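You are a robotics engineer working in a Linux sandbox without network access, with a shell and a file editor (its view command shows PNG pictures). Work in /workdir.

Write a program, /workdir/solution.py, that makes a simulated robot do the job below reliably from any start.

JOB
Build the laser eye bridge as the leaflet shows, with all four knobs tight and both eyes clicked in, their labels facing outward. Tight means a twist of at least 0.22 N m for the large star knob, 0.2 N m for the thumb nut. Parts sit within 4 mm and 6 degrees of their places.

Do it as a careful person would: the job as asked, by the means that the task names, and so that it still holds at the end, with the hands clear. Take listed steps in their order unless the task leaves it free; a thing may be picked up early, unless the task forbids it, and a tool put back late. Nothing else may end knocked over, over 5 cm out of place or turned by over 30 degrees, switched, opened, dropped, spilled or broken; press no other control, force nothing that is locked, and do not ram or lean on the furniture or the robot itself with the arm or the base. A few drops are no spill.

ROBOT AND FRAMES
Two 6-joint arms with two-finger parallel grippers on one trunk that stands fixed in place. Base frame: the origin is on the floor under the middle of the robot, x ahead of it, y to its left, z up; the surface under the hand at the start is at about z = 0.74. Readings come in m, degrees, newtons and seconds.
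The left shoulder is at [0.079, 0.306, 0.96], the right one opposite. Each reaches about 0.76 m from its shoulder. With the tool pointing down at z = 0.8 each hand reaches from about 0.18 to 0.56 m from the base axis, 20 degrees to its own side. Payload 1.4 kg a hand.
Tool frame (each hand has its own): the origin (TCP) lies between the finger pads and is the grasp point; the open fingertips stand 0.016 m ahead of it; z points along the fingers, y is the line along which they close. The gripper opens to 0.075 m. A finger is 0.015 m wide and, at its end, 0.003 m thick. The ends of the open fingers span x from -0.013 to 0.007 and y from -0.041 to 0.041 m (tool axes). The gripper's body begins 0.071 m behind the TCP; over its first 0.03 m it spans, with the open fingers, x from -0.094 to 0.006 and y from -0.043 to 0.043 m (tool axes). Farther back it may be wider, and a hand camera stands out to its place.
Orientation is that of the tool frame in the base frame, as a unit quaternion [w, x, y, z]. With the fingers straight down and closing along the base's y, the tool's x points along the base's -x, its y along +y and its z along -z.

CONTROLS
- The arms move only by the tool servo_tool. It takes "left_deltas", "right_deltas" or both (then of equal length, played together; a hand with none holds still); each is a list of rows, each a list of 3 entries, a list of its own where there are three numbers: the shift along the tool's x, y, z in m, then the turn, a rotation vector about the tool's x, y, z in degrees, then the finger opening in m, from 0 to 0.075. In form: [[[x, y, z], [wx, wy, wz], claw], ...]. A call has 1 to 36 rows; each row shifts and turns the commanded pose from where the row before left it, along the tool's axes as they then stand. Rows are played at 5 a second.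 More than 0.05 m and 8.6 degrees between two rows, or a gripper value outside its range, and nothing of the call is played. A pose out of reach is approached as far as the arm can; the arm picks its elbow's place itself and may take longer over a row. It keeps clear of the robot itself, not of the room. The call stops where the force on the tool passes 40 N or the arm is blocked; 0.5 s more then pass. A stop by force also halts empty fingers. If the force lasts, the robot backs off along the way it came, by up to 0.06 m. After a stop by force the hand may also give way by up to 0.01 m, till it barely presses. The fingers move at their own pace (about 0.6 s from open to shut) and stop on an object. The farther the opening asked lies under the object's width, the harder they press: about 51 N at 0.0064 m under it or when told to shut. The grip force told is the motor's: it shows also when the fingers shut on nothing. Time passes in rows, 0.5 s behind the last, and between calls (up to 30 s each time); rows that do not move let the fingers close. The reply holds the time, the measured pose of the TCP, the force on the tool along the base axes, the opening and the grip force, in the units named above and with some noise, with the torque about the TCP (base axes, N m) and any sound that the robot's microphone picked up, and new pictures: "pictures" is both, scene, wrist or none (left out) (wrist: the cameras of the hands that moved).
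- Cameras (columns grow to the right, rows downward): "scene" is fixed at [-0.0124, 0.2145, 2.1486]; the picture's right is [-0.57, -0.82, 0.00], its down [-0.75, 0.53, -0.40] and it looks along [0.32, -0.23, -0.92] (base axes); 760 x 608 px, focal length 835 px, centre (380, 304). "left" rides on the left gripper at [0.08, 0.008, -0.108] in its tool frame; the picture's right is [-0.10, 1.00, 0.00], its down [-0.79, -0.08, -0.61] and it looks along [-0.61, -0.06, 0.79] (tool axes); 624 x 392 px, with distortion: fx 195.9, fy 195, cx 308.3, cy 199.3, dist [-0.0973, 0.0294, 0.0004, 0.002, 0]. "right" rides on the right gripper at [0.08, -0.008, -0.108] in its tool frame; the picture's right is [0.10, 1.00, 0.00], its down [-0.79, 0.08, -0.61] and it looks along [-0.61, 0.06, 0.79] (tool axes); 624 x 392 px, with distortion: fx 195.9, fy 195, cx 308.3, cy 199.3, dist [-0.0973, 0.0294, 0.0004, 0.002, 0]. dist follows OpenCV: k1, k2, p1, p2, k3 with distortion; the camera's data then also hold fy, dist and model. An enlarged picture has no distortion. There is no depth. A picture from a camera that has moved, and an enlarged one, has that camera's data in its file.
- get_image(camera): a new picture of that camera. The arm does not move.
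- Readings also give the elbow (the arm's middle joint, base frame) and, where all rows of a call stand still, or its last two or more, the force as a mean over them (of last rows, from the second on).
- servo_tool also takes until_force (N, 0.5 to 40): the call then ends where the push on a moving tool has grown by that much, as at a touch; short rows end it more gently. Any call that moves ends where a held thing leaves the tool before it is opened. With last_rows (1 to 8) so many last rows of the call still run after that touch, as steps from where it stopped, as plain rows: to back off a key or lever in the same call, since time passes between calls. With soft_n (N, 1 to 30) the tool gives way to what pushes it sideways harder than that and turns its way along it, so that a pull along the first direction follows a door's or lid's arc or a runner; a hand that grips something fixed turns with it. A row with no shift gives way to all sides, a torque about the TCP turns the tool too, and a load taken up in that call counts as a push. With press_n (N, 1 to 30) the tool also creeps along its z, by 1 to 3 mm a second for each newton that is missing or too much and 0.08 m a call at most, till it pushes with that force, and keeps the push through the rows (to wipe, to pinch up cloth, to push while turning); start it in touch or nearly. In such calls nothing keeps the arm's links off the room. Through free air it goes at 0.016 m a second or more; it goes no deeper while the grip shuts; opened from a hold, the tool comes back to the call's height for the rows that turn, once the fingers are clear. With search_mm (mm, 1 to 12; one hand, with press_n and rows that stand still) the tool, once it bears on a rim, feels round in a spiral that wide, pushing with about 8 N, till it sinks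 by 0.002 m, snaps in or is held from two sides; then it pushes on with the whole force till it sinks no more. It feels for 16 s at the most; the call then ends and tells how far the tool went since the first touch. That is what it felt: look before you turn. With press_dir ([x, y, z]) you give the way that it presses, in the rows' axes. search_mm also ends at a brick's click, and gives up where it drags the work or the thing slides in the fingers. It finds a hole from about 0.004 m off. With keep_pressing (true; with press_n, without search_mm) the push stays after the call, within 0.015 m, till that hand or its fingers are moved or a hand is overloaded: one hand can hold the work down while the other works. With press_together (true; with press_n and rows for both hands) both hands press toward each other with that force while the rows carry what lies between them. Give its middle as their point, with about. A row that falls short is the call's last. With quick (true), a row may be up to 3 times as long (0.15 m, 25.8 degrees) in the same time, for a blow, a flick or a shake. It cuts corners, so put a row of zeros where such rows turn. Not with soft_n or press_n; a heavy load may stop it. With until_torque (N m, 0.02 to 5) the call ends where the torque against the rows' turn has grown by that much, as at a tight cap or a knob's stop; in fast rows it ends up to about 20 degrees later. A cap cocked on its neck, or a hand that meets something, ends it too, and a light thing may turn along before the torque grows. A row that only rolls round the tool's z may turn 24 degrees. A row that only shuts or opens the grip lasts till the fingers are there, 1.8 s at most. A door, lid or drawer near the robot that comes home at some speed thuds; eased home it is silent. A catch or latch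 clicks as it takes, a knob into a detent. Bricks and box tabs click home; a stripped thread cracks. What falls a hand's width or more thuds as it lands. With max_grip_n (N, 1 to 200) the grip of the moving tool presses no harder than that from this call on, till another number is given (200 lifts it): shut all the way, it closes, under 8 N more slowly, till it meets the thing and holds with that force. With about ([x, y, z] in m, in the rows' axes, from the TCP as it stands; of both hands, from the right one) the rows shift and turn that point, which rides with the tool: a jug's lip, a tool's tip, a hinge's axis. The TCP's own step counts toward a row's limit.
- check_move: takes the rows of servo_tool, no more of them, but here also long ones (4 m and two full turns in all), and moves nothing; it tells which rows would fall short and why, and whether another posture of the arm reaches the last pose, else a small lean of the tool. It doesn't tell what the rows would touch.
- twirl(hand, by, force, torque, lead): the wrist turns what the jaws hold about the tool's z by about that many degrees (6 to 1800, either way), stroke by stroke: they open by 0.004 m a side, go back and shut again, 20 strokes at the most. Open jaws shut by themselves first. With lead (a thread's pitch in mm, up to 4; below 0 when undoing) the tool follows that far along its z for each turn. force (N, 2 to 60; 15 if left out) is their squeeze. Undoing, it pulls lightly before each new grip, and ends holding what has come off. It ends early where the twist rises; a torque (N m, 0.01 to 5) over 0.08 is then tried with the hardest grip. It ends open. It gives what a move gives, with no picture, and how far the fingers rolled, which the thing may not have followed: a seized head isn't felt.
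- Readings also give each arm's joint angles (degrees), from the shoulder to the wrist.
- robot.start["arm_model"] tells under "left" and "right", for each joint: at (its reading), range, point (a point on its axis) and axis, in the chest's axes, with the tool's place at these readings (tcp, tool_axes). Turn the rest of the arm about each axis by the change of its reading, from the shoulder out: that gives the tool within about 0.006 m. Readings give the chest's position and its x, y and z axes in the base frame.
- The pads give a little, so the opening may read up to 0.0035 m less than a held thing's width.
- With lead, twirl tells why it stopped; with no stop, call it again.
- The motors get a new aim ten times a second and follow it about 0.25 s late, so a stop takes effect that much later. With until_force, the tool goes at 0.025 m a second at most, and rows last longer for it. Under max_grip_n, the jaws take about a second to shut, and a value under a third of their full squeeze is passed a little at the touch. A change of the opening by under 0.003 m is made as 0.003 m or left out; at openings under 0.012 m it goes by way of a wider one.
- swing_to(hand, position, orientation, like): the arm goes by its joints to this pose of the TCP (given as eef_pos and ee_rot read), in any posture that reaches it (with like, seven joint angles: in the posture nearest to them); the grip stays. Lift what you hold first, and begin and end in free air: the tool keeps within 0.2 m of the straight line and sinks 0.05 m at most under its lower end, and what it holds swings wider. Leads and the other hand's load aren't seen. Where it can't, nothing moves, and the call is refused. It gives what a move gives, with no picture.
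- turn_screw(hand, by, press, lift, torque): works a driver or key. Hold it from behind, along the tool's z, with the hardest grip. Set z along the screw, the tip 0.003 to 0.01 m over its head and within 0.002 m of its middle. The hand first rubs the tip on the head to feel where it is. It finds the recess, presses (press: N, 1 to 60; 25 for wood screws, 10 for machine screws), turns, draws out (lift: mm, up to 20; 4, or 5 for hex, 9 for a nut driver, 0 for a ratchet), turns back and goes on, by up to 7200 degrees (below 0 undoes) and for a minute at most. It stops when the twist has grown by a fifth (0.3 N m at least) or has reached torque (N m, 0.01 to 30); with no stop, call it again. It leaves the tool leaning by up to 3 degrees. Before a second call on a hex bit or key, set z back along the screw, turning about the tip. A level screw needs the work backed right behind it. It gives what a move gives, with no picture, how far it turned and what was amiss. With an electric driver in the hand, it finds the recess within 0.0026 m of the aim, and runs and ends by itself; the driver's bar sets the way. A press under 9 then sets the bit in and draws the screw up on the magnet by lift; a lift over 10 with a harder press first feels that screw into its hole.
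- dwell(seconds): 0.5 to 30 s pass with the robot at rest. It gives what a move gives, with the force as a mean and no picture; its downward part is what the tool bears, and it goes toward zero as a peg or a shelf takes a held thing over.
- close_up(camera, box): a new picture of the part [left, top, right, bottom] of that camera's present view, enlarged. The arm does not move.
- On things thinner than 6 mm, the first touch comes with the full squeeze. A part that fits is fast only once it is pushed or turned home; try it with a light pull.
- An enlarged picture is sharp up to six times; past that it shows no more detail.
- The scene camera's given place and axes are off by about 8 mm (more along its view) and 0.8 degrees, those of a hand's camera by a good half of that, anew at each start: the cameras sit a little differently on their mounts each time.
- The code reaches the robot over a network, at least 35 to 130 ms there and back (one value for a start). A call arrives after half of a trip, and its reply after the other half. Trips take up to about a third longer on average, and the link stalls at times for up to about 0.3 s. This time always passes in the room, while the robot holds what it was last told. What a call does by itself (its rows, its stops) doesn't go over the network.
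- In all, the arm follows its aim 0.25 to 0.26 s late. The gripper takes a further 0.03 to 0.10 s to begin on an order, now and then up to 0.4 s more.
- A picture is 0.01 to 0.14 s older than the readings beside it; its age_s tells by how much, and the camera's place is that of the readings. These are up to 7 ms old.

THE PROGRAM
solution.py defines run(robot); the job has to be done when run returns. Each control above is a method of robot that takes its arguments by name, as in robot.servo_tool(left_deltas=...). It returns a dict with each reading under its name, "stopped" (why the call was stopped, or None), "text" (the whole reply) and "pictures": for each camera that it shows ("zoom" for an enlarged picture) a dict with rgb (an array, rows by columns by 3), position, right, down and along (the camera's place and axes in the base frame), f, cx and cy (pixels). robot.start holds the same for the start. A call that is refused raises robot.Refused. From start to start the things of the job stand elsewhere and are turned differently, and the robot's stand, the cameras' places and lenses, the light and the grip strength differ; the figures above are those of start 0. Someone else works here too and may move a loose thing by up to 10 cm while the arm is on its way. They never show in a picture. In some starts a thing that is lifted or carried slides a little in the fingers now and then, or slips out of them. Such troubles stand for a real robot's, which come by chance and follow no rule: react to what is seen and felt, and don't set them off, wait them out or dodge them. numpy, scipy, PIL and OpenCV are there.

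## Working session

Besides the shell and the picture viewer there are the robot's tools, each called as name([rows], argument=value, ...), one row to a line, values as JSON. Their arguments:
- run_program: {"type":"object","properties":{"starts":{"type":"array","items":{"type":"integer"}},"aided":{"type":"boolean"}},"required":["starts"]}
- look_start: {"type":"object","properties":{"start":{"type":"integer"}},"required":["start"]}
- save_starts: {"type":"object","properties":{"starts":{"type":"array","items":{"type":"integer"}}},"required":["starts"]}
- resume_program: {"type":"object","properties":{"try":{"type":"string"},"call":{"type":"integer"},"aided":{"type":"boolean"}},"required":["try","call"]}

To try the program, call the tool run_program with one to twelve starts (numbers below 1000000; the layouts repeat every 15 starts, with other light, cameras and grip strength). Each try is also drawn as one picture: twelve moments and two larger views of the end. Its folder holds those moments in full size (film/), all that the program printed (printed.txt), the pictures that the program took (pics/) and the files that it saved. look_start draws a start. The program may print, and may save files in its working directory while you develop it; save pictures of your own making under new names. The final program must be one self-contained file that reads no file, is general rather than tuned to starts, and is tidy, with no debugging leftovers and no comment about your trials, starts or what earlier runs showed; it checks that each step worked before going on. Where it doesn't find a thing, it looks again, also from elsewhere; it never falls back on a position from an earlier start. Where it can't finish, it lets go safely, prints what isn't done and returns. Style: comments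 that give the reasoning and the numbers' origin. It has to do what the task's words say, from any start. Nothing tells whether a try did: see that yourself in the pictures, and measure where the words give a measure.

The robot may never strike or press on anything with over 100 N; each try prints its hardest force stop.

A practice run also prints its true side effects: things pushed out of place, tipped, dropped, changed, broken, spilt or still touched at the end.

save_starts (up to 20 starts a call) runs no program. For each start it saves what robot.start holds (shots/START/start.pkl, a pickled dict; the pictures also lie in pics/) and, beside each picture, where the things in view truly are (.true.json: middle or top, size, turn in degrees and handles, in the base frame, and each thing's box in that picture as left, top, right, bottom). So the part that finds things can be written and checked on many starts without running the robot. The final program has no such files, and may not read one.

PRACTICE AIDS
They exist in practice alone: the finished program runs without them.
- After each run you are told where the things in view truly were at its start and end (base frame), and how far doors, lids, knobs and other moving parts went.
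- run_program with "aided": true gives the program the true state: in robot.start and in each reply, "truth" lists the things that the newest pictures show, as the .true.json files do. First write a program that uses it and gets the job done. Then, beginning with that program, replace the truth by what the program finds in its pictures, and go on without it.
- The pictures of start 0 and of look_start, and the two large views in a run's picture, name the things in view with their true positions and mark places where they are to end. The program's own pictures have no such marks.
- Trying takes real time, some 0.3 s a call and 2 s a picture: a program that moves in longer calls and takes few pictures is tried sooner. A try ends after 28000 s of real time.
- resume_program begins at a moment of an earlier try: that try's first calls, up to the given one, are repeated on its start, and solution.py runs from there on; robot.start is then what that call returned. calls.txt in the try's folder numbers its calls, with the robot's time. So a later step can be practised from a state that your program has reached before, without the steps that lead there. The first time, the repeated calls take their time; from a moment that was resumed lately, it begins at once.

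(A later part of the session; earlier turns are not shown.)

View /workdir/v.png

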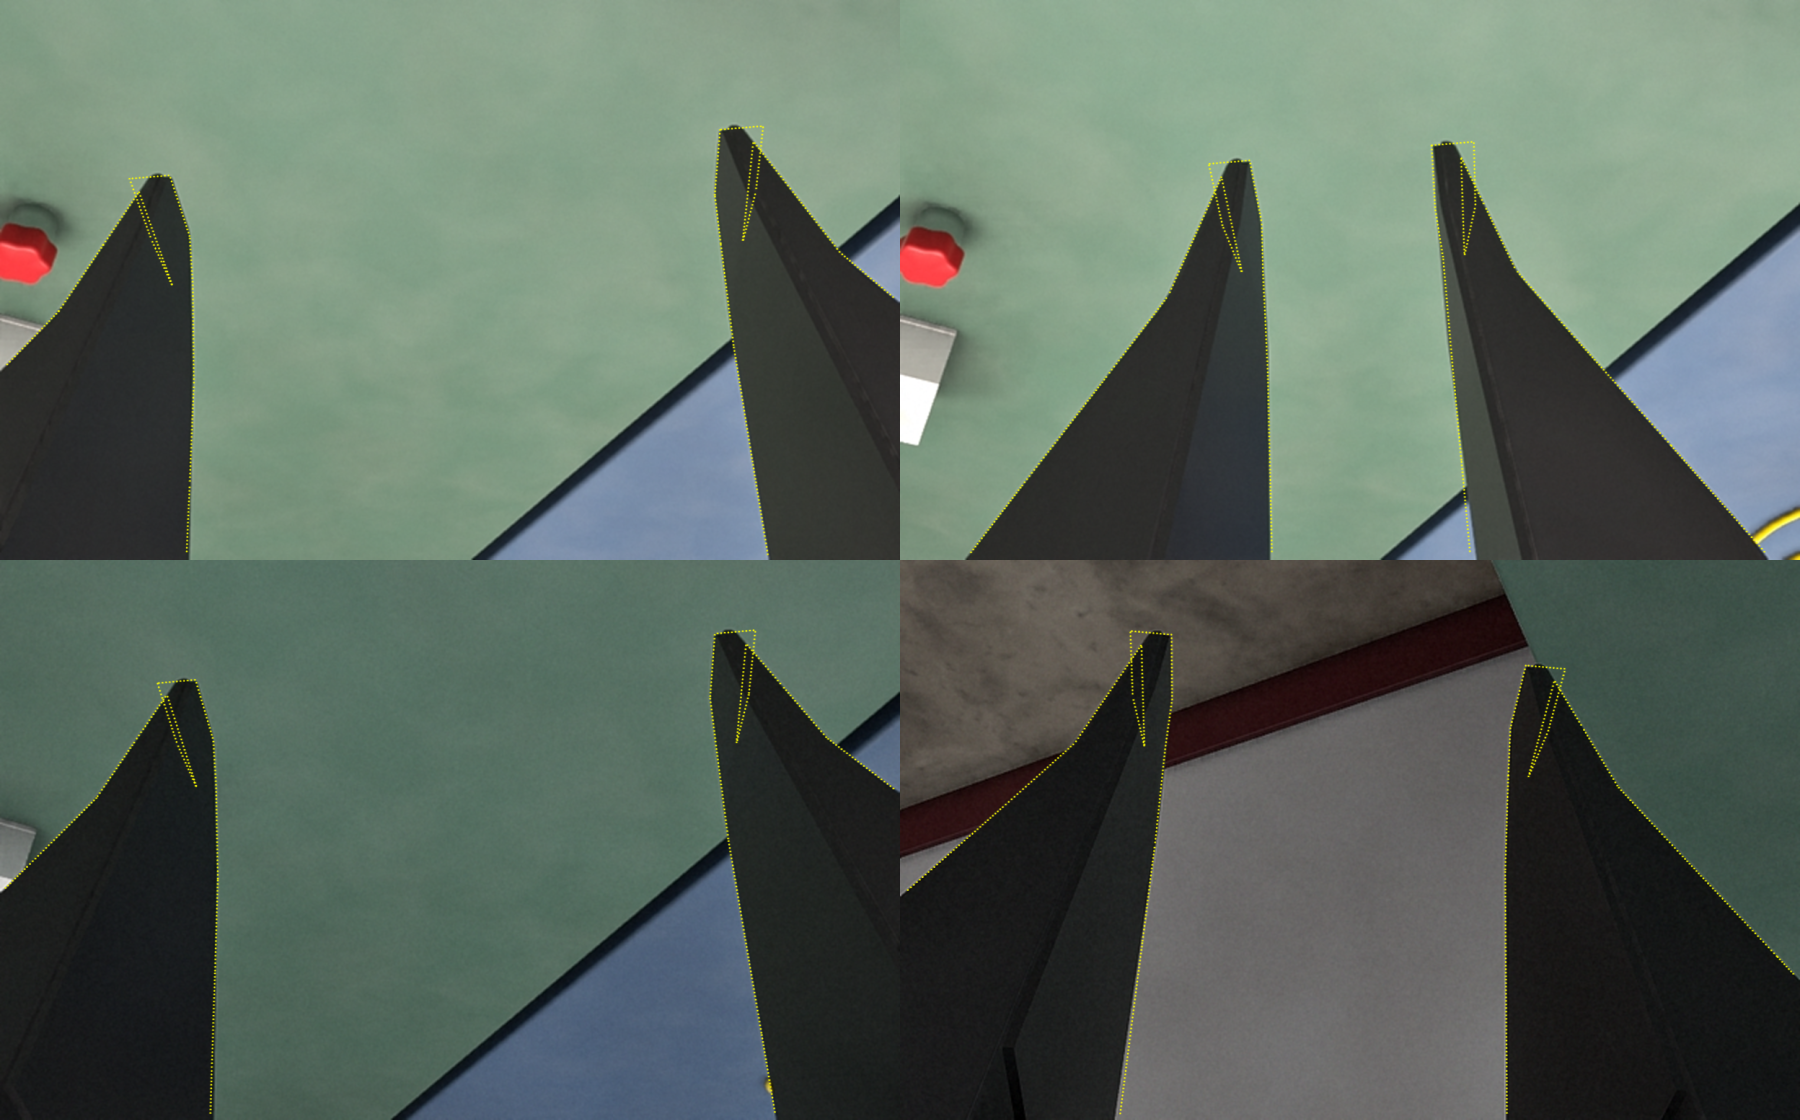

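```bash
cd /workdir; ls -la . dev runs; cat dev/kin.py
```

```text
.:
total 14080
drwxr-xr-x  7 agent agent    4096 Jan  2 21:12 .
drwxr-xr-x 22 root  root     4096 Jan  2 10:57 ..
drwxr-xr-x  2 agent agent    4096 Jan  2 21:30 dev
-rw-r--r--  1 agent agent 3010690 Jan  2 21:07 leaf.png
drwxr-xr-x  2 agent agent    4096 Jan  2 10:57 pics
drwxr-xr-x  7 agent agent    4096 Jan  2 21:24 runs
drwxr-xr-x 17 agent agent    4096 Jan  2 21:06 shots
-rw-r--r--  1 agent agent    6241 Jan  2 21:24 solution.py
drwxr-xr-x  3 agent agent    4096 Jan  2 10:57 start0
-rw-r--r--  1 agent agent 1896261 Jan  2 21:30 v.png
-rw-r--r--  1 agent agent 3973856 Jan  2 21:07 v0.png
-rw-r--r--  1 agent agent 1613938 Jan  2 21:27 v1.png
-rw-r--r--  1 agent agent 3869851 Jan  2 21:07 v2.png

dev:
total 107008
drwxr-xr-x 2 agent agent     4096 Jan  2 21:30 .
drwxr-xr-x 7 agent agent     4096 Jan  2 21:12 ..
-rw-r--r-- 1 agent agent     3453 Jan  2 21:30 L.py
-rw-r--r-- 1 agent agent 52361440 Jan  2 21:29 cal_0.pkl
-rw-r--r-- 1 agent agent 27109418 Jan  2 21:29 cal_10.pkl
-rw-r--r-- 1 agent agent 29820026 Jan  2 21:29 cal_8.pkl
-rw-r--r-- 1 agent agent     1543 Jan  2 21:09 exp0.py
-rw-r--r-- 1 agent agent     3997 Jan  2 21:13 exp1.py
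-rw-r--r-- 1 agent agent     2253 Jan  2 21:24 exp2.py
-rw-r--r-- 1 agent agent     2023 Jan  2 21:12 kin.py
-rw-r--r-- 1 agent agent     7445 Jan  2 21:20 m1.pkl
-rw-r--r-- 1 agent agent     2082 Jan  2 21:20 m1.py
-rw-r--r-- 1 agent agent   188950 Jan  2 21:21 m2.pkl
-rw-r--r-- 1 agent agent     1212 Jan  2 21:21 m2.py
-rw-r--r-- 1 agent agent     2872 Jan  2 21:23 m3.py
-rw-r--r-- 1 agent agent     2687 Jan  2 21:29 m4.py
-rw-r--r-- 1 agent agent     1038 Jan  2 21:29 m5.py
-rw-r--r-- 1 agent agent     1368 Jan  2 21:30 m6.py
-rwxr-xr-x 1 agent agent       86 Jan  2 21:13 mk.sh
-rw-r--r-- 1 agent agent      917 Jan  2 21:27 u.py
-rw-r--r-- 1 agent agent     9185 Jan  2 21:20 vis.py
-rw-r--r-- 1 agent agent     2556 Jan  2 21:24 xlib.py

runs:
total 28
drwxr-xr-x 7 agent agent 4096 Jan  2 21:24 .
drwxr-xr-x 7 agent agent 4096 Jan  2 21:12 ..
drwxr-xr-x 4 agent agent 4096 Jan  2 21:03 001_start0
drwxr-xr-x 4 agent agent 4096 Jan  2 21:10 003_start0
drwxr-xr-x 4 agent agent 4096 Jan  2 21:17 004_start0
drwxr-xr-x 4 agent agent 4096 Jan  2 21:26 005_start10
drwxr-xr-x 4 agent agent 4096 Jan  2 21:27 005_start8
import numpy as np
from scipy.spatial.transform import Rotation as Rot
D=np.pi/180
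SH={'left':np.array([0.06,0.3,0.96]),'right':np.array([0.06,-0.3,0.96])}
SGN={'left':np.array([-1,1,1,1,-1,-1.]),'right':np.array([1,1,1,1,1,1.])}
def rx(a):
    c,s=np.cos(a),np.sin(a);return np.array([[1,0,0],[0,c,-s],[0,s,c]])
def ry(a):
    c,s=np.cos(a),np.sin(a);return np.array([[c,0,s],[0,1,0],[-s,0,c]])
def rz(a):
    c,s=np.cos(a),np.sin(a);return np.array([[c,-s,0],[s,c,0],[0,0,1]])
def canon(h,j):
    j=np.array(j,float)[[0,1,3,4,5,6]].copy();j[4]-=90
    return j*SGN[h]*D
def fk(h,q):
    R=rz(q[0]);p=SH[h]+R@[0.02,0,0]
    R=R@ry(q[1]);p=p+R@[0,0,0.264]
    R=R@ry(q[2]);p=p+R@[-0.06,0,0.245]
    R=R@ry(q[3]);p=p+R@[0,0,0.074]
    R=R@rx(q[4])@rz(q[5]);p=p+R@[0.044,0,0.1663]
    T=np.eye(4);T[:3,:3]=R;T[:3,3]=p;return T
def ik(h,T):
    R=T[:3,:3];W=T[:3,3]-R@[0.044,0,0.1663]-SH[h]
    q1=np.arctan2(W[1],W[0]);M=rz(-q1)@R
    s=np.arctan2(M[0,2],M[2,2])%(2*np.pi);q5=-np.arcsin(M[1,2]);q6=np.arctan2(M[1,0],M[1,1])
    r=np.hypot(W[0],W[1])-0.02-0.074*np.sin(s);z=W[2]-0.074*np.cos(s)
    a,b=0.264,np.hypot(.06,.245);c=(r*r+z*z-a*a-b*b)/(2*a*b)
    if abs(c)>1: return None
    e=np.arccos(c);q2=np.arctan2(r,z)-np.arctan2(b*np.sin(e),a+b*np.cos(e));q3=e+np.arctan2(.06,.245)
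    q=np.array([q1,q2,q3,s-q2-q3,q5,q6])
    if np.any(np.abs(q[3:])>np.array([86,86,116])*D) or q[2]>173*D or q[1]>116*D: return None
    return q
if __name__=='__main__':
    import pickle
    for i in range(0,15,2):
        p=pickle.load(open('shots/%d/start.pkl'%i,'rb'))
        for h in SH:
            m=p['arm_model'][h];q=canon(h,m['at']);T=fk(h,q)
            print(h,np.round((T[:3,3]-np.array(m['tcp'])-[0,0,.96])*1000,2),np.round(Rot.from_matrix(T[:3,:3].T@np.array(m['tool_axes']).T).as_rotvec()/D,2),np.abs(ik(h,T)-q).max().round(5),end=' ')
            c=p['pictures'][h];C=np.array([c['right'],c['down'],c['along']]).T
            print(np.round(T[:3,:3].T@(c['position']-T[:3,3]),4),np.round((T[:3,:3].T@C).T.ravel(),4))
```

```bash
cd /workdir; cat dev/vis.py; cat dev/L.py; cat dev/u.py; cat dev/xlib.py
```

```text
import cv2
MM=1e-3
def inv(T):
    o=np.eye(4);o[:3,:3]=T[:3,:3].T;o[:3,3]=-T[:3,:3].T@T[:3,3];return o
def frame(R=None,p=(0,0,0)):
    T=np.eye(4);T[:3,3]=p
    if R is not None: T[:3,:3]=R
    return T
def expm(x): return frame(Rot.from_rotvec(x[3:]).as_matrix(),x[:3])
def logm(T): return np.r_[T[:3,3],Rot.from_matrix(T[:3,:3]).as_rotvec()]
def apply(T,P): return np.asarray(P)@T[:3,:3].T+T[:3,3]
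def unit(v): return v/(np.linalg.norm(v,axis=-1,keepdims=True)+1e-12)

class View:
    def __init__(s,p):
        s.rgb=p['rgb'];s.img=p['rgb'].astype(np.float32);s.h,s.w=s.rgb.shape[:2]
        R=Rot.from_matrix(np.array([p['right'],p['down'],p['along']]).T).as_matrix()
        s.read=frame(R,p['position']);s.T=s.read.copy()
        s.f=np.array([p['f'],p.get('fy',p['f'])]);s.c=np.array([p['cx'],p['cy']])-0.5
        s.dist=np.array(p['dist'],float) if 'dist' in p else None
        s.mask=None
    def project(s,P):
        v=(np.asarray(P)-s.T[:3,3])@s.T[:3,:3];z=v[...,2];x=v[...,:2]/np.maximum(z,1e-3)[...,None]
        if s.dist is not None:
            k1,k2,p1,p2=s.dist[:4];a,b=x[...,0],x[...,1];r=a*a+b*b;g=1+k1*r+k2*r*r
            x=np.stack([a*g+2*p1*a*b+p2*(r+2*a*a),b*g+p1*(r+2*b*b)+2*p2*a*b],-1)
        return x*s.f+s.c,z
    def rays(s,uv):
        x=(np.asarray(uv,float)-s.c)/s.f
        if s.dist is not None:
            x=cv2.undistortPointsIter(x.reshape(-1,1,2),np.eye(3),s.dist,None,None,(3,30,1e-7)).reshape(x.shape)
        return np.concatenate([x,np.ones_like(x[...,:1])],-1)@s.T[:3,:3].T
    def on_level(s,uv,z):
        d=s.rays(uv);return s.T[:3,3]+d*((z-s.T[2,3])/d[...,2:])
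    def inside(s,uv,m=1):
        return (uv[...,0]>m)&(uv[...,1]>m)&(uv[...,0]<s.w-1-m)&(uv[...,1]<s.h-1-m)
    def sample(s,uv,img=None):
        g=np.asarray(uv,np.float32);sh=g.shape[:-1];g=g.reshape(sh[0],-1,2)
        o=cv2.remap(s.img if img is None else img,g,None,cv2.INTER_LINEAR,borderMode=cv2.BORDER_REPLICATE)
        return o.reshape(sh+o.shape[2:])

def rect(a,b,z,x=0,y=0): return np.array([[x+a/2,y-b/2,z],[x+a/2,y+b/2,z],[x-a/2,y+b/2,z],[x-a/2,y-b/2,z]],float)
def ring(d,z,x=0,y=0,lobes=0,n=48):
    t=np.arange(n)*2*np.pi/n;r=d/2-lobes*(1-np.cos(6*t))/2
    return np.c_[x+r*np.cos(t),y+r*np.sin(t),np.full(n,z)]
DARK=np.array([-1,-1,-1])/3**.5
class Shape:
    def __init__(s):
        s.rows=[];s.solids=[];s.hulls=[]
    def edges(s,A,B,n1,n2,crease,tint,weight,inward=None):
        n=len(A);one=np.ones((n,1))
        inward=-(n1+n2) if inward is None else inward
        s.rows.append(np.hstack([A*MM,B*MM,n1*one,n2*one,unit(inward*one),one*np.reshape(crease,(-1,1)),one*(np.zeros(3) if tint is None else unit(np.array(tint,float))),one*weight]))
    def loft(s,rings,tint=None,crease=1.,weight=1.,solid=True,skip=()):
        V=np.array(rings,float);W=np.roll(V,-1,1)
        N=unit(np.cross(W[1:]-V[:-1],V[1:]-W[:-1]))
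        up=unit(np.cross(V[0,len(V[0])//4]-V[0,0],V[0,len(V[0])//2]-V[0,0]))
        F=[-up*np.ones_like(V[0])]+list(N)+[up*np.ones_like(V[0])]
        for k in range(len(V)):
            if k not in skip: s.edges(V[k],W[k],F[k],F[k+1],crease*((F[k]*F[k+1]).sum(1)<.6),tint,weight)
        for k in range(len(N)):
            P=np.roll(N[k],1,0)
            if np.linalg.norm(V[k+1,0]-V[k,0])>1.5: s.edges(V[k],V[k+1],P,N[k],crease*((P*N[k]).sum(1)<.6),tint,weight)
        if solid: s.solid(V[:,::max(1,V.shape[1]//12)].reshape(-1,3))
    def solid(s,P):
        from scipy.spatial import ConvexHull
        H=ConvexHull(np.asarray(P)*MM);s.solids.append(np.unique(H.equations.round(6),axis=0));s.hulls.append(H.points[H.vertices])
    def mark(s,V,n=(0,0,1),tint=None,weight=1.):
        W=np.roll(V,-1,0);n=np.array(n,float);s.edges(V,W,n,n,1,tint,weight,np.cross(n,W-V))
    def done(s):
        E=np.vstack(s.rows)
        s.A,s.B,s.n1,s.n2,s.inward,s.crease,s.tint,s.weight=E[:,0:3],E[:,3:6],E[:,6:9],E[:,9:12],E[:,12:15],E[:,15],E[:,16:19],E[:,19]
        return s
    def hides(s,P,c,slack=0.25*MM):
        hid=np.zeros(len(P),bool)
        for H in s.solids:
            a=P@H[:,:3].T+H[:,3]+slack;b=H[:,:3]@c+H[:,3]+slack
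            with np.errstate(divide='ignore',invalid='ignore'): t=a/(a-b)
            t0=np.where((a>0)&(b<=0),t,0).max(1);t1=np.where((a<=0)&(b>0),t,1).min(1)
            hid|=(t0<t1)&~((a>0)&(b>0)).any(1)
        return hid

def outline(shape,T,view,others=(),step=4.):
    c=apply(inv(T),view.T[:3,3]);d=c-(shape.A+shape.B)/2
    f1,f2=(shape.n1*d).sum(1)>0,(shape.n2*d).sum(1)>0
    rim=f1!=f2;flat=(shape.n1==shape.n2).all(1)
    k=np.flatnonzero(rim|(f1&f2&(shape.crease>0)))
    a,za=view.project(apply(T,shape.A[k]));b,zb=view.project(apply(T,shape.B[k]))
    n=np.where((za>.01)&(zb>.01),np.minimum(np.linalg.norm(a-b,axis=1)/step,250),0)
    edge=np.r_[0,np.cumsum(n)];t=np.arange(.5,edge[-1]);j=np.searchsorted(edge,t,'right')-1
    t=(t-edge[j])/n[j];k=k[j]
    P=shape.A[k]+(shape.B[k]-shape.A[k])*t[:,None];Pw=apply(T,P);uv,z=view.project(Pw)
    ok=view.inside(uv,3)&~shape.hides(P,c)
    if view.mask is not None and len(P): ok&=view.sample(uv,view.mask)==0
    for o,To in others:
        Ti=inv(To);ok[ok]&=~o.hides(apply(Ti,Pw[ok]),apply(Ti,view.T[:3,3]),-0.3*MM if o.__dict__.get('loose') else 0.25*MM)
    k,t,P,uv=k[ok],t[ok],P[ok],uv[ok]
    e=unit(view.project(apply(T,P+1e-4*unit(shape.B[k]-shape.A[k])))[0]-uv);nrm=np.c_[-e[:,1],e[:,0]]
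    inn=view.project(apply(T,P+1e-4*shape.inward[k]))[0]-uv
    nrm*=np.where((nrm*inn).sum(1)<0,-1,1)[:,None]
    sil=(rim|flat)[k]
    return dict(k=k,t=t,P=P,uv=uv,n=nrm,tint=shape.tint[k]*sil[:,None],w=shape.weight[k]*np.where(sil,1,shape.crease[k]))

def response(view,o,reach):
    s=np.arange(-np.ceil(reach)-2,np.ceil(reach)+2.01,.5);n=o['n'];e=np.c_[n[:,1],-n[:,0]]
    g=o['uv'][:,None,None]+s[None,:,None,None]*n[:,None,None]+np.array([-1.5,0,1.5])[None,None,:,None]*e[:,None,None]
    I=view.sample(g).mean(2);d=(I[:,4:]+I[:,3:-1]-I[:,1:-3]-I[:,:-4])/2
    signed=(d*o['tint'][:,None]).sum(2)
    r=np.where(o['tint'].any(1)[:,None],np.maximum(signed,0),np.linalg.norm(d,axis=2))
    return s[2:-2],r
def match(view,o,reach,floor=6.):
    s,r=response(view,o,reach)
    peak=(r[:,1:-1]>=r[:,:-2])&(r[:,1:-1]>r[:,2:])
    j=1+np.argmax(peak*np.sqrt(r[:,1:-1])*np.exp(-.5*(s[1:-1]/(reach*.8))**2),1);i=np.arange(len(r))
    a,b,c=r[i,j-1],r[i,j],r[i,j+1]
    off=s[j]+.25*np.clip((a-c)/np.minimum(a-2*b+c,-1e-6),-1,1)
    return off,np.clip((b-floor)/20,0,1)*peak[i,j-1]

def fit(shape,T0,views,sigma,reach=(8,4,2,1.5),others=(),axes=None,start=None):
    """Pose T0*exp(x), x in `axes` (a frame on the part) with prior sigma."""
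    G=np.eye(4) if axes is None else axes;Gi=inv(G);sigma=np.asarray(sigma,float)
    x=np.zeros(6) if start is None else logm(Gi@inv(T0)@start@G)
    pose=lambda x:T0@G@expm(x)@Gi
    H=np.diag(sigma**-2.);res=np.zeros(0);w=res;w0=res
    for L in reach:
        T=pose(x);data=[]
        for v in views:
            o=outline(shape,T,v,others)
            if len(o['P'])<3: continue
            off,q=match(v,o,L);data.append((v,o['P'],o['n'],(o['uv']*o['n']).sum(1)+off,q*o['w'],o['w']))
        if not data: return T,0.,0,np.linalg.inv(H)
        w,w0=[np.concatenate([d[i] for d in data]) for i in(4,5)]
        err=lambda x:np.concatenate([(v.project(apply(pose(x),P))[0]*n).sum(1)-m for v,P,n,m,_,_ in data])
        res=err(x);J=np.stack([(err(x+1e-5*e)-res)/1e-5 for e in np.eye(6)],1);dx=np.zeros(6)
        for c in(L,L/2,L/3,L/4):
            u=w/(1+((res+J@dx)/max(c,.35))**2)**2/max(1,L/2)**2
            H=J.T@(J*u[:,None])+np.diag(sigma**-2.)
            dx=-np.linalg.solve(H,J.T@(u*res)+x/sigma**2)
        x=x+dx;res=res+J@dx
    good=(np.abs(res)<1.)&(w>0)
    return pose(x),float((good*w0).sum()/max(w0.sum(),1e-9)),int(good.sum()),np.linalg.inv(H)

def grain(view,blur):
    """Edge direction (doubled angle), saturated in strength."""
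    key=('grain',blur)
    if key not in view.__dict__:
        im=cv2.GaussianBlur(view.img,(0,0),max(.6,blur*.5));gx=cv2.Sobel(im,-1,1,0)/8;gy=cv2.Sobel(im,-1,0,1)/8
        a,b,m=(gx*gx-gy*gy).sum(2),2*(gx*gy).sum(2),(gx*gx+gy*gy).sum(2)
        g=np.dstack([a,b])/(m+(9/max(1,blur*.5))**2)[...,None]
        if view.mask is not None: g[view.mask>0]=0
        view.__dict__[key]=cv2.GaussianBlur(g,(0,0),blur*.5)
    return view.__dict__[key]
def seek(shape,poses,view,radius,blur=2.,others=(),level=False):
    """Slide each pose's outline over the picture; best first."""
    r=int(radius);G=cv2.copyMakeBorder(grain(view,blur),r,r,r,r,cv2.BORDER_CONSTANT);out=[]
    for T in poses:
        o=outline(shape,T,view,others,step=3.)
        if len(o['P'])<8: continue
        S=np.zeros((2*r+1,2*r+1),np.float32);n=o['n'];m=max(1,len(n)//160)
        t=(np.c_[n[:,0]**2-n[:,1]**2,2*n[:,0]*n[:,1]]*o['w'][:,None]).astype(np.float32)
        for (u,v),k in zip(np.round(o['uv'][::m]).astype(int),t[::m]): S+=G[v:v+2*r+1,u:u+2*r+1]@k
        j,i=np.unravel_index(S.argmax(),S.shape);P=apply(T,o['P'].mean(0));uv,z=view.project(P);uv=uv+[i-r,j-r]
        Q=view.on_level(uv,P[2]) if level else view.T[:3,3]+view.rays(uv)*z
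        out.append((S.max()/o['w'][::m].sum(),frame(p=Q-P)@T))
    return sorted(out,key=lambda e:-e[0])
import sys,glob
sys.path.insert(0,'/workdir/dev')
from u import *
from kin import *
exec(open('/workdir/dev/vis.py').read())
np.set_printoptions(suppress=True,precision=2,linewidth=200)
def draw(v,items,scale=2,others=(),col=(255,255,0)):
    im=cv2.resize(v.rgb,None,fx=scale,fy=scale,interpolation=cv2.INTER_CUBIC)
    for sh,T in items:
        o=outline(sh,T,v,others,step=2.5)
        for p in o['uv']: cv2.circle(im,tuple(np.round(((p+.5)*scale-.5)*16).astype(int).tolist()),10,col,-1,cv2.LINE_AA,4)
    return im
def bundle(build,par,free,obs,reach=(4,3,2,2,1.5),verbose=True,sig=None):
    """obs: list of [views,T] (T refined in place); par dict refined."""
    for L in reach:
        sh=build(**par).done();shs=[build(**{**par,k:par[k]+.01}).done() for k in free];n=len(free)
        H=np.eye(n)*1.;g=np.zeros(n);R=[]
        for ob in obs:
            views=ob[0];oth=ob[2] if len(ob)>2 else ()
            sg=ob[3] if len(ob)>3 else np.array([.02]*3+[.2]*3)
            T=ob[1]=fit(sh,ob[1],views,sg,(L,L),oth)[0];Js=[];rs=[];ws=[]
            for v in views:
                o=outline(sh,T,v,oth,step=3)
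                if len(o['P'])<5: continue
                off,q=match(v,o,L);pr=lambda P,T=T:((v.project(apply(T,P))[0]-o['uv'])*o['n']).sum(1)
                J=[pr(s.A[o['k']]+(s.B-s.A)[o['k']]*o['t'][:,None])/.01 for s in shs]+[pr(o['P'],T@expm(1e-5*e))/1e-5 for e in np.eye(6)]
                Js.append(np.array(J).T);rs.append(off);ws.append(q*o['w']/(1+(off/(L/2.5))**2)**2);R.append(off[q>.3])
            if not Js: continue
            J=np.vstack(Js);r=np.concatenate(rs);w=np.concatenate(ws);A=J.T@(J*w[:,None]);b=J.T@(w*r)
            A[n:,n:]+=np.diag(np.asarray(sg)**-2.);K=A[:n,n:]@np.linalg.inv(A[n:,n:]);H+=A[:n,:n]-K@A[n:,:n];g+=b[:n]-K@b[n:]
        d=np.linalg.solve(H,g)
        for k,a in zip(free,d): par[k]=round(float(par[k]+a),3)
    sd=np.sqrt(np.diag(np.linalg.inv(H)))*.4
    if verbose: print('med %.3f'%np.median(np.abs(np.concatenate(R))),' '.join('%s=%.2f(%.2f)'%(k,par[k],s) for k,s in zip(free,sd)))
def lsq(scene,par,free,sig,reach=(6,4,3,2,2,1.5)):
    """scene(par)-> list of (shape,T,view,others)"""
    p0=dict(par)
    for L in reach:
        S=scene(par);O=[outline(s,T,v,ot,3) for s,T,v,ot in S];ok=[len(o['P'])>3 for o in O]
        M=[match(x[2],o,L) for x,o,k in zip(S,O,ok) if k];off=np.concatenate([m[0] for m in M]);q=np.concatenate([m[1] for m in M])*np.concatenate([o['w'] for o,k in zip(O,ok) if k])
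        J=[]
        for f in free:
            S2=scene({**par,f:par[f]+.01})
            J.append(np.concatenate([((v.project(apply(T,s.A[o['k']]+(s.B-s.A)[o['k']]*o['t'][:,None]))[0]-o['uv'])*o['n']).sum(1) for (s,T,v,_),o,k in zip(S2,O,ok) if k])/.01)
        J=np.array(J).T;sg=np.array([sig(f) for f in free]);x=np.array([par[f]-p0[f] for f in free]);d=0*x
        for c in(L,L/2,L/3):
            w=q/(1+((off-J@d)/c)**2)**2;H=J.T@(J*w[:,None])+np.diag(sg**-2.)*(1 if L<3 else 4);d=np.linalg.solve(H,J.T@(w*off)-x/sg**2)
        for f,a in zip(free,d): par[f]+=a
    sd=np.sqrt(np.diag(np.linalg.inv(H)))*.4
    print('med %.3f'%np.median(np.abs(off[q>.3])),' '.join('%s=%.2f(%.2f)'%(k,par[k],s) for k,s in zip(free,sd)))
def cal(st):
    L,Bp=pickle.load(open('cal_%d.pkl'%st,'rb'))
    for d in L:
        if 'png' in d: d['rgb']=cv2.imdecode(d['png'],1)[:,:,::-1].copy()
    return L,Bp
def cv(d):
    v=View(d)
    if 'mount' in d: v.T=d['tool']@d['mount']
    return v
import pickle,cv2,numpy as np
def load(run,st='*'):
    import glob
    L=pickle.load(open(glob.glob('/workdir/runs/%03d_start%s/log.pkl'%(run,st))[0],'rb'))
    for d in L:
        if 'png' in d: d['rgb']=cv2.imdecode(d['png'],1)[:,:,::-1].copy()
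    return L
def sheet(ims,cols,size=(480,320),out='/workdir/v.png',labels=None,rgb=True):
    t=[]
    for i,im in enumerate(ims):
        s=min(size[0]/im.shape[1],size[1]/im.shape[0]);im=cv2.resize(im,None,fx=s,fy=s,interpolation=cv2.INTER_AREA if s<1 else cv2.INTER_CUBIC)
        c=np.zeros((size[1],size[0],3),np.uint8);im=im[:size[1],:size[0]];c[:im.shape[0],:im.shape[1]]=im[:,:,::-1] if rgb else im
        if labels is not None: cv2.putText(c,str(labels[i]),(4,16),0,0.55,(0,255,255),1,cv2.LINE_AA)
        t.append(c)
    while len(t)%cols: t.append(np.zeros_like(t[0]))
    cv2.imwrite(out,np.vstack([np.hstack(t[i:i+cols]) for i in range(0,len(t),cols)]))
import pickle,cv2
LOG=[]
def inv(T):
    o=np.eye(4);o[:3,:3]=T[:3,:3].T;o[:3,3]=-T[:3,:3].T@T[:3,3];return o
def pose(r,h):
    q=r[h+'_ee_rot'];T=np.eye(4);T[:3,:3]=Rot.from_quat([q[1],q[2],q[3],q[0]]).as_matrix();T[:3,3]=r[h+'_eef_pos'];return T
def tool(az,th,roll=0):
    return rz(az*D)@ry(np.pi-th*D)@rz(roll*D)
class X:
    def __init__(s,robot):
        s.rb=robot;s.r=robot.start;s.cmd={h:pose(s.r,h) for h in SH};s.w={h:0.075 for h in SH}
    def go(s,h,T):
        q0=ik(h,s.cmd[h]);q1=ik(h,T)
        if q1 is None: return False
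        if q0 is None: q0=canon(h,s.r[h+'_joint angles'])
        n=int(np.ceil(max(np.abs(q1-q0).max()/D/5,np.linalg.norm(T[:3,3]-s.cmd[h][:3,3])/0.03,1)))
        while True:
            Ts=[s.cmd[h]]+[fk(h,q0+(q1-q0)*(i+1)/n) for i in range(n)]
            ds=[inv(a)@b for a,b in zip(Ts,Ts[1:])]
            rows=[[d[:3,3].tolist(),(Rot.from_matrix(d[:3,:3]).as_rotvec()/D).tolist(),s.w[h]] for d in ds]
            if max(np.linalg.norm(r[0]) for r in rows)<.045 and max(np.linalg.norm(r[1]) for r in rows)<8: break
            n+=2
        rows+=[[[0,0,0],[0,0,0],s.w[h]]]*2
        for i in range(0,len(rows),36):
            s.r=s.rb.servo_tool(**{h+'_deltas':rows[i:i+36]})
            if s.r['stopped']: print('STOP',s.r['stopped'])
        s.cmd[h]=T;return True
    def log(s,tag,h,p):
        d={k:v for k,v in p.items() if k!='rgb'};d['png']=cv2.imencode('.png',p['rgb'][:,:,::-1])[1]
        d.update(tag=tag,h=h,r={k:v for k,v in s.r.items() if k not in('pictures','text','arm_model')},cmd={k:v.copy() for k,v in s.cmd.items()});LOG.append(d)
    def shot(s,h,tag):
        p=s.rb.get_image(camera=h)['pictures'][h];s.log(tag,h,p);return p
    def zoom(s,h,p,P,rad,tag):
        C=np.array([p['right'],p['down'],p['along']]);v=C@(np.array(P)-p['position'])
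        x=v[:2]/v[2];k=p.get('dist',np.zeros(5));r2=x@x;x=x*(1+k[0]*r2+k[1]*r2*r2)
        u=x*p['f']+[p['cx'],p['cy']];H,W=p['rgb'].shape[:2];a=max(rad/v[2]*p['f'],H/12);b=a*W/H
        box=[int(max(0,u[0]-b)),int(max(0,u[1]-a)),int(min(W,u[0]+b)),int(min(H,u[1]+a))]
        try: z=s.rb.close_up(camera=h,box=box)['pictures']['zoom'];s.log(tag,h,z)
        except s.rb.Refused as e: print('ref',box,e)
def aim(P,az,th,roll,x,z):
    T=np.eye(4);T[:3,:3]=tool(az,th,roll);T[:3,3]=np.array(P)-T[:3,:3]@[x,0,z];return T
def safe(T):
    pts=np.array([[0,0,.016],[.08,0,-.108],[-.094,.04,-.07],[-.094,-.04,-.07]])@T[:3,:3].T+T[:3,3]
    return pts[:,2].min()>0.825 and pts[:,0].max()<0.585 and (pts[1,0]>0.25 or pts[1,2]>0.95) and T[0,3]>0.24
```

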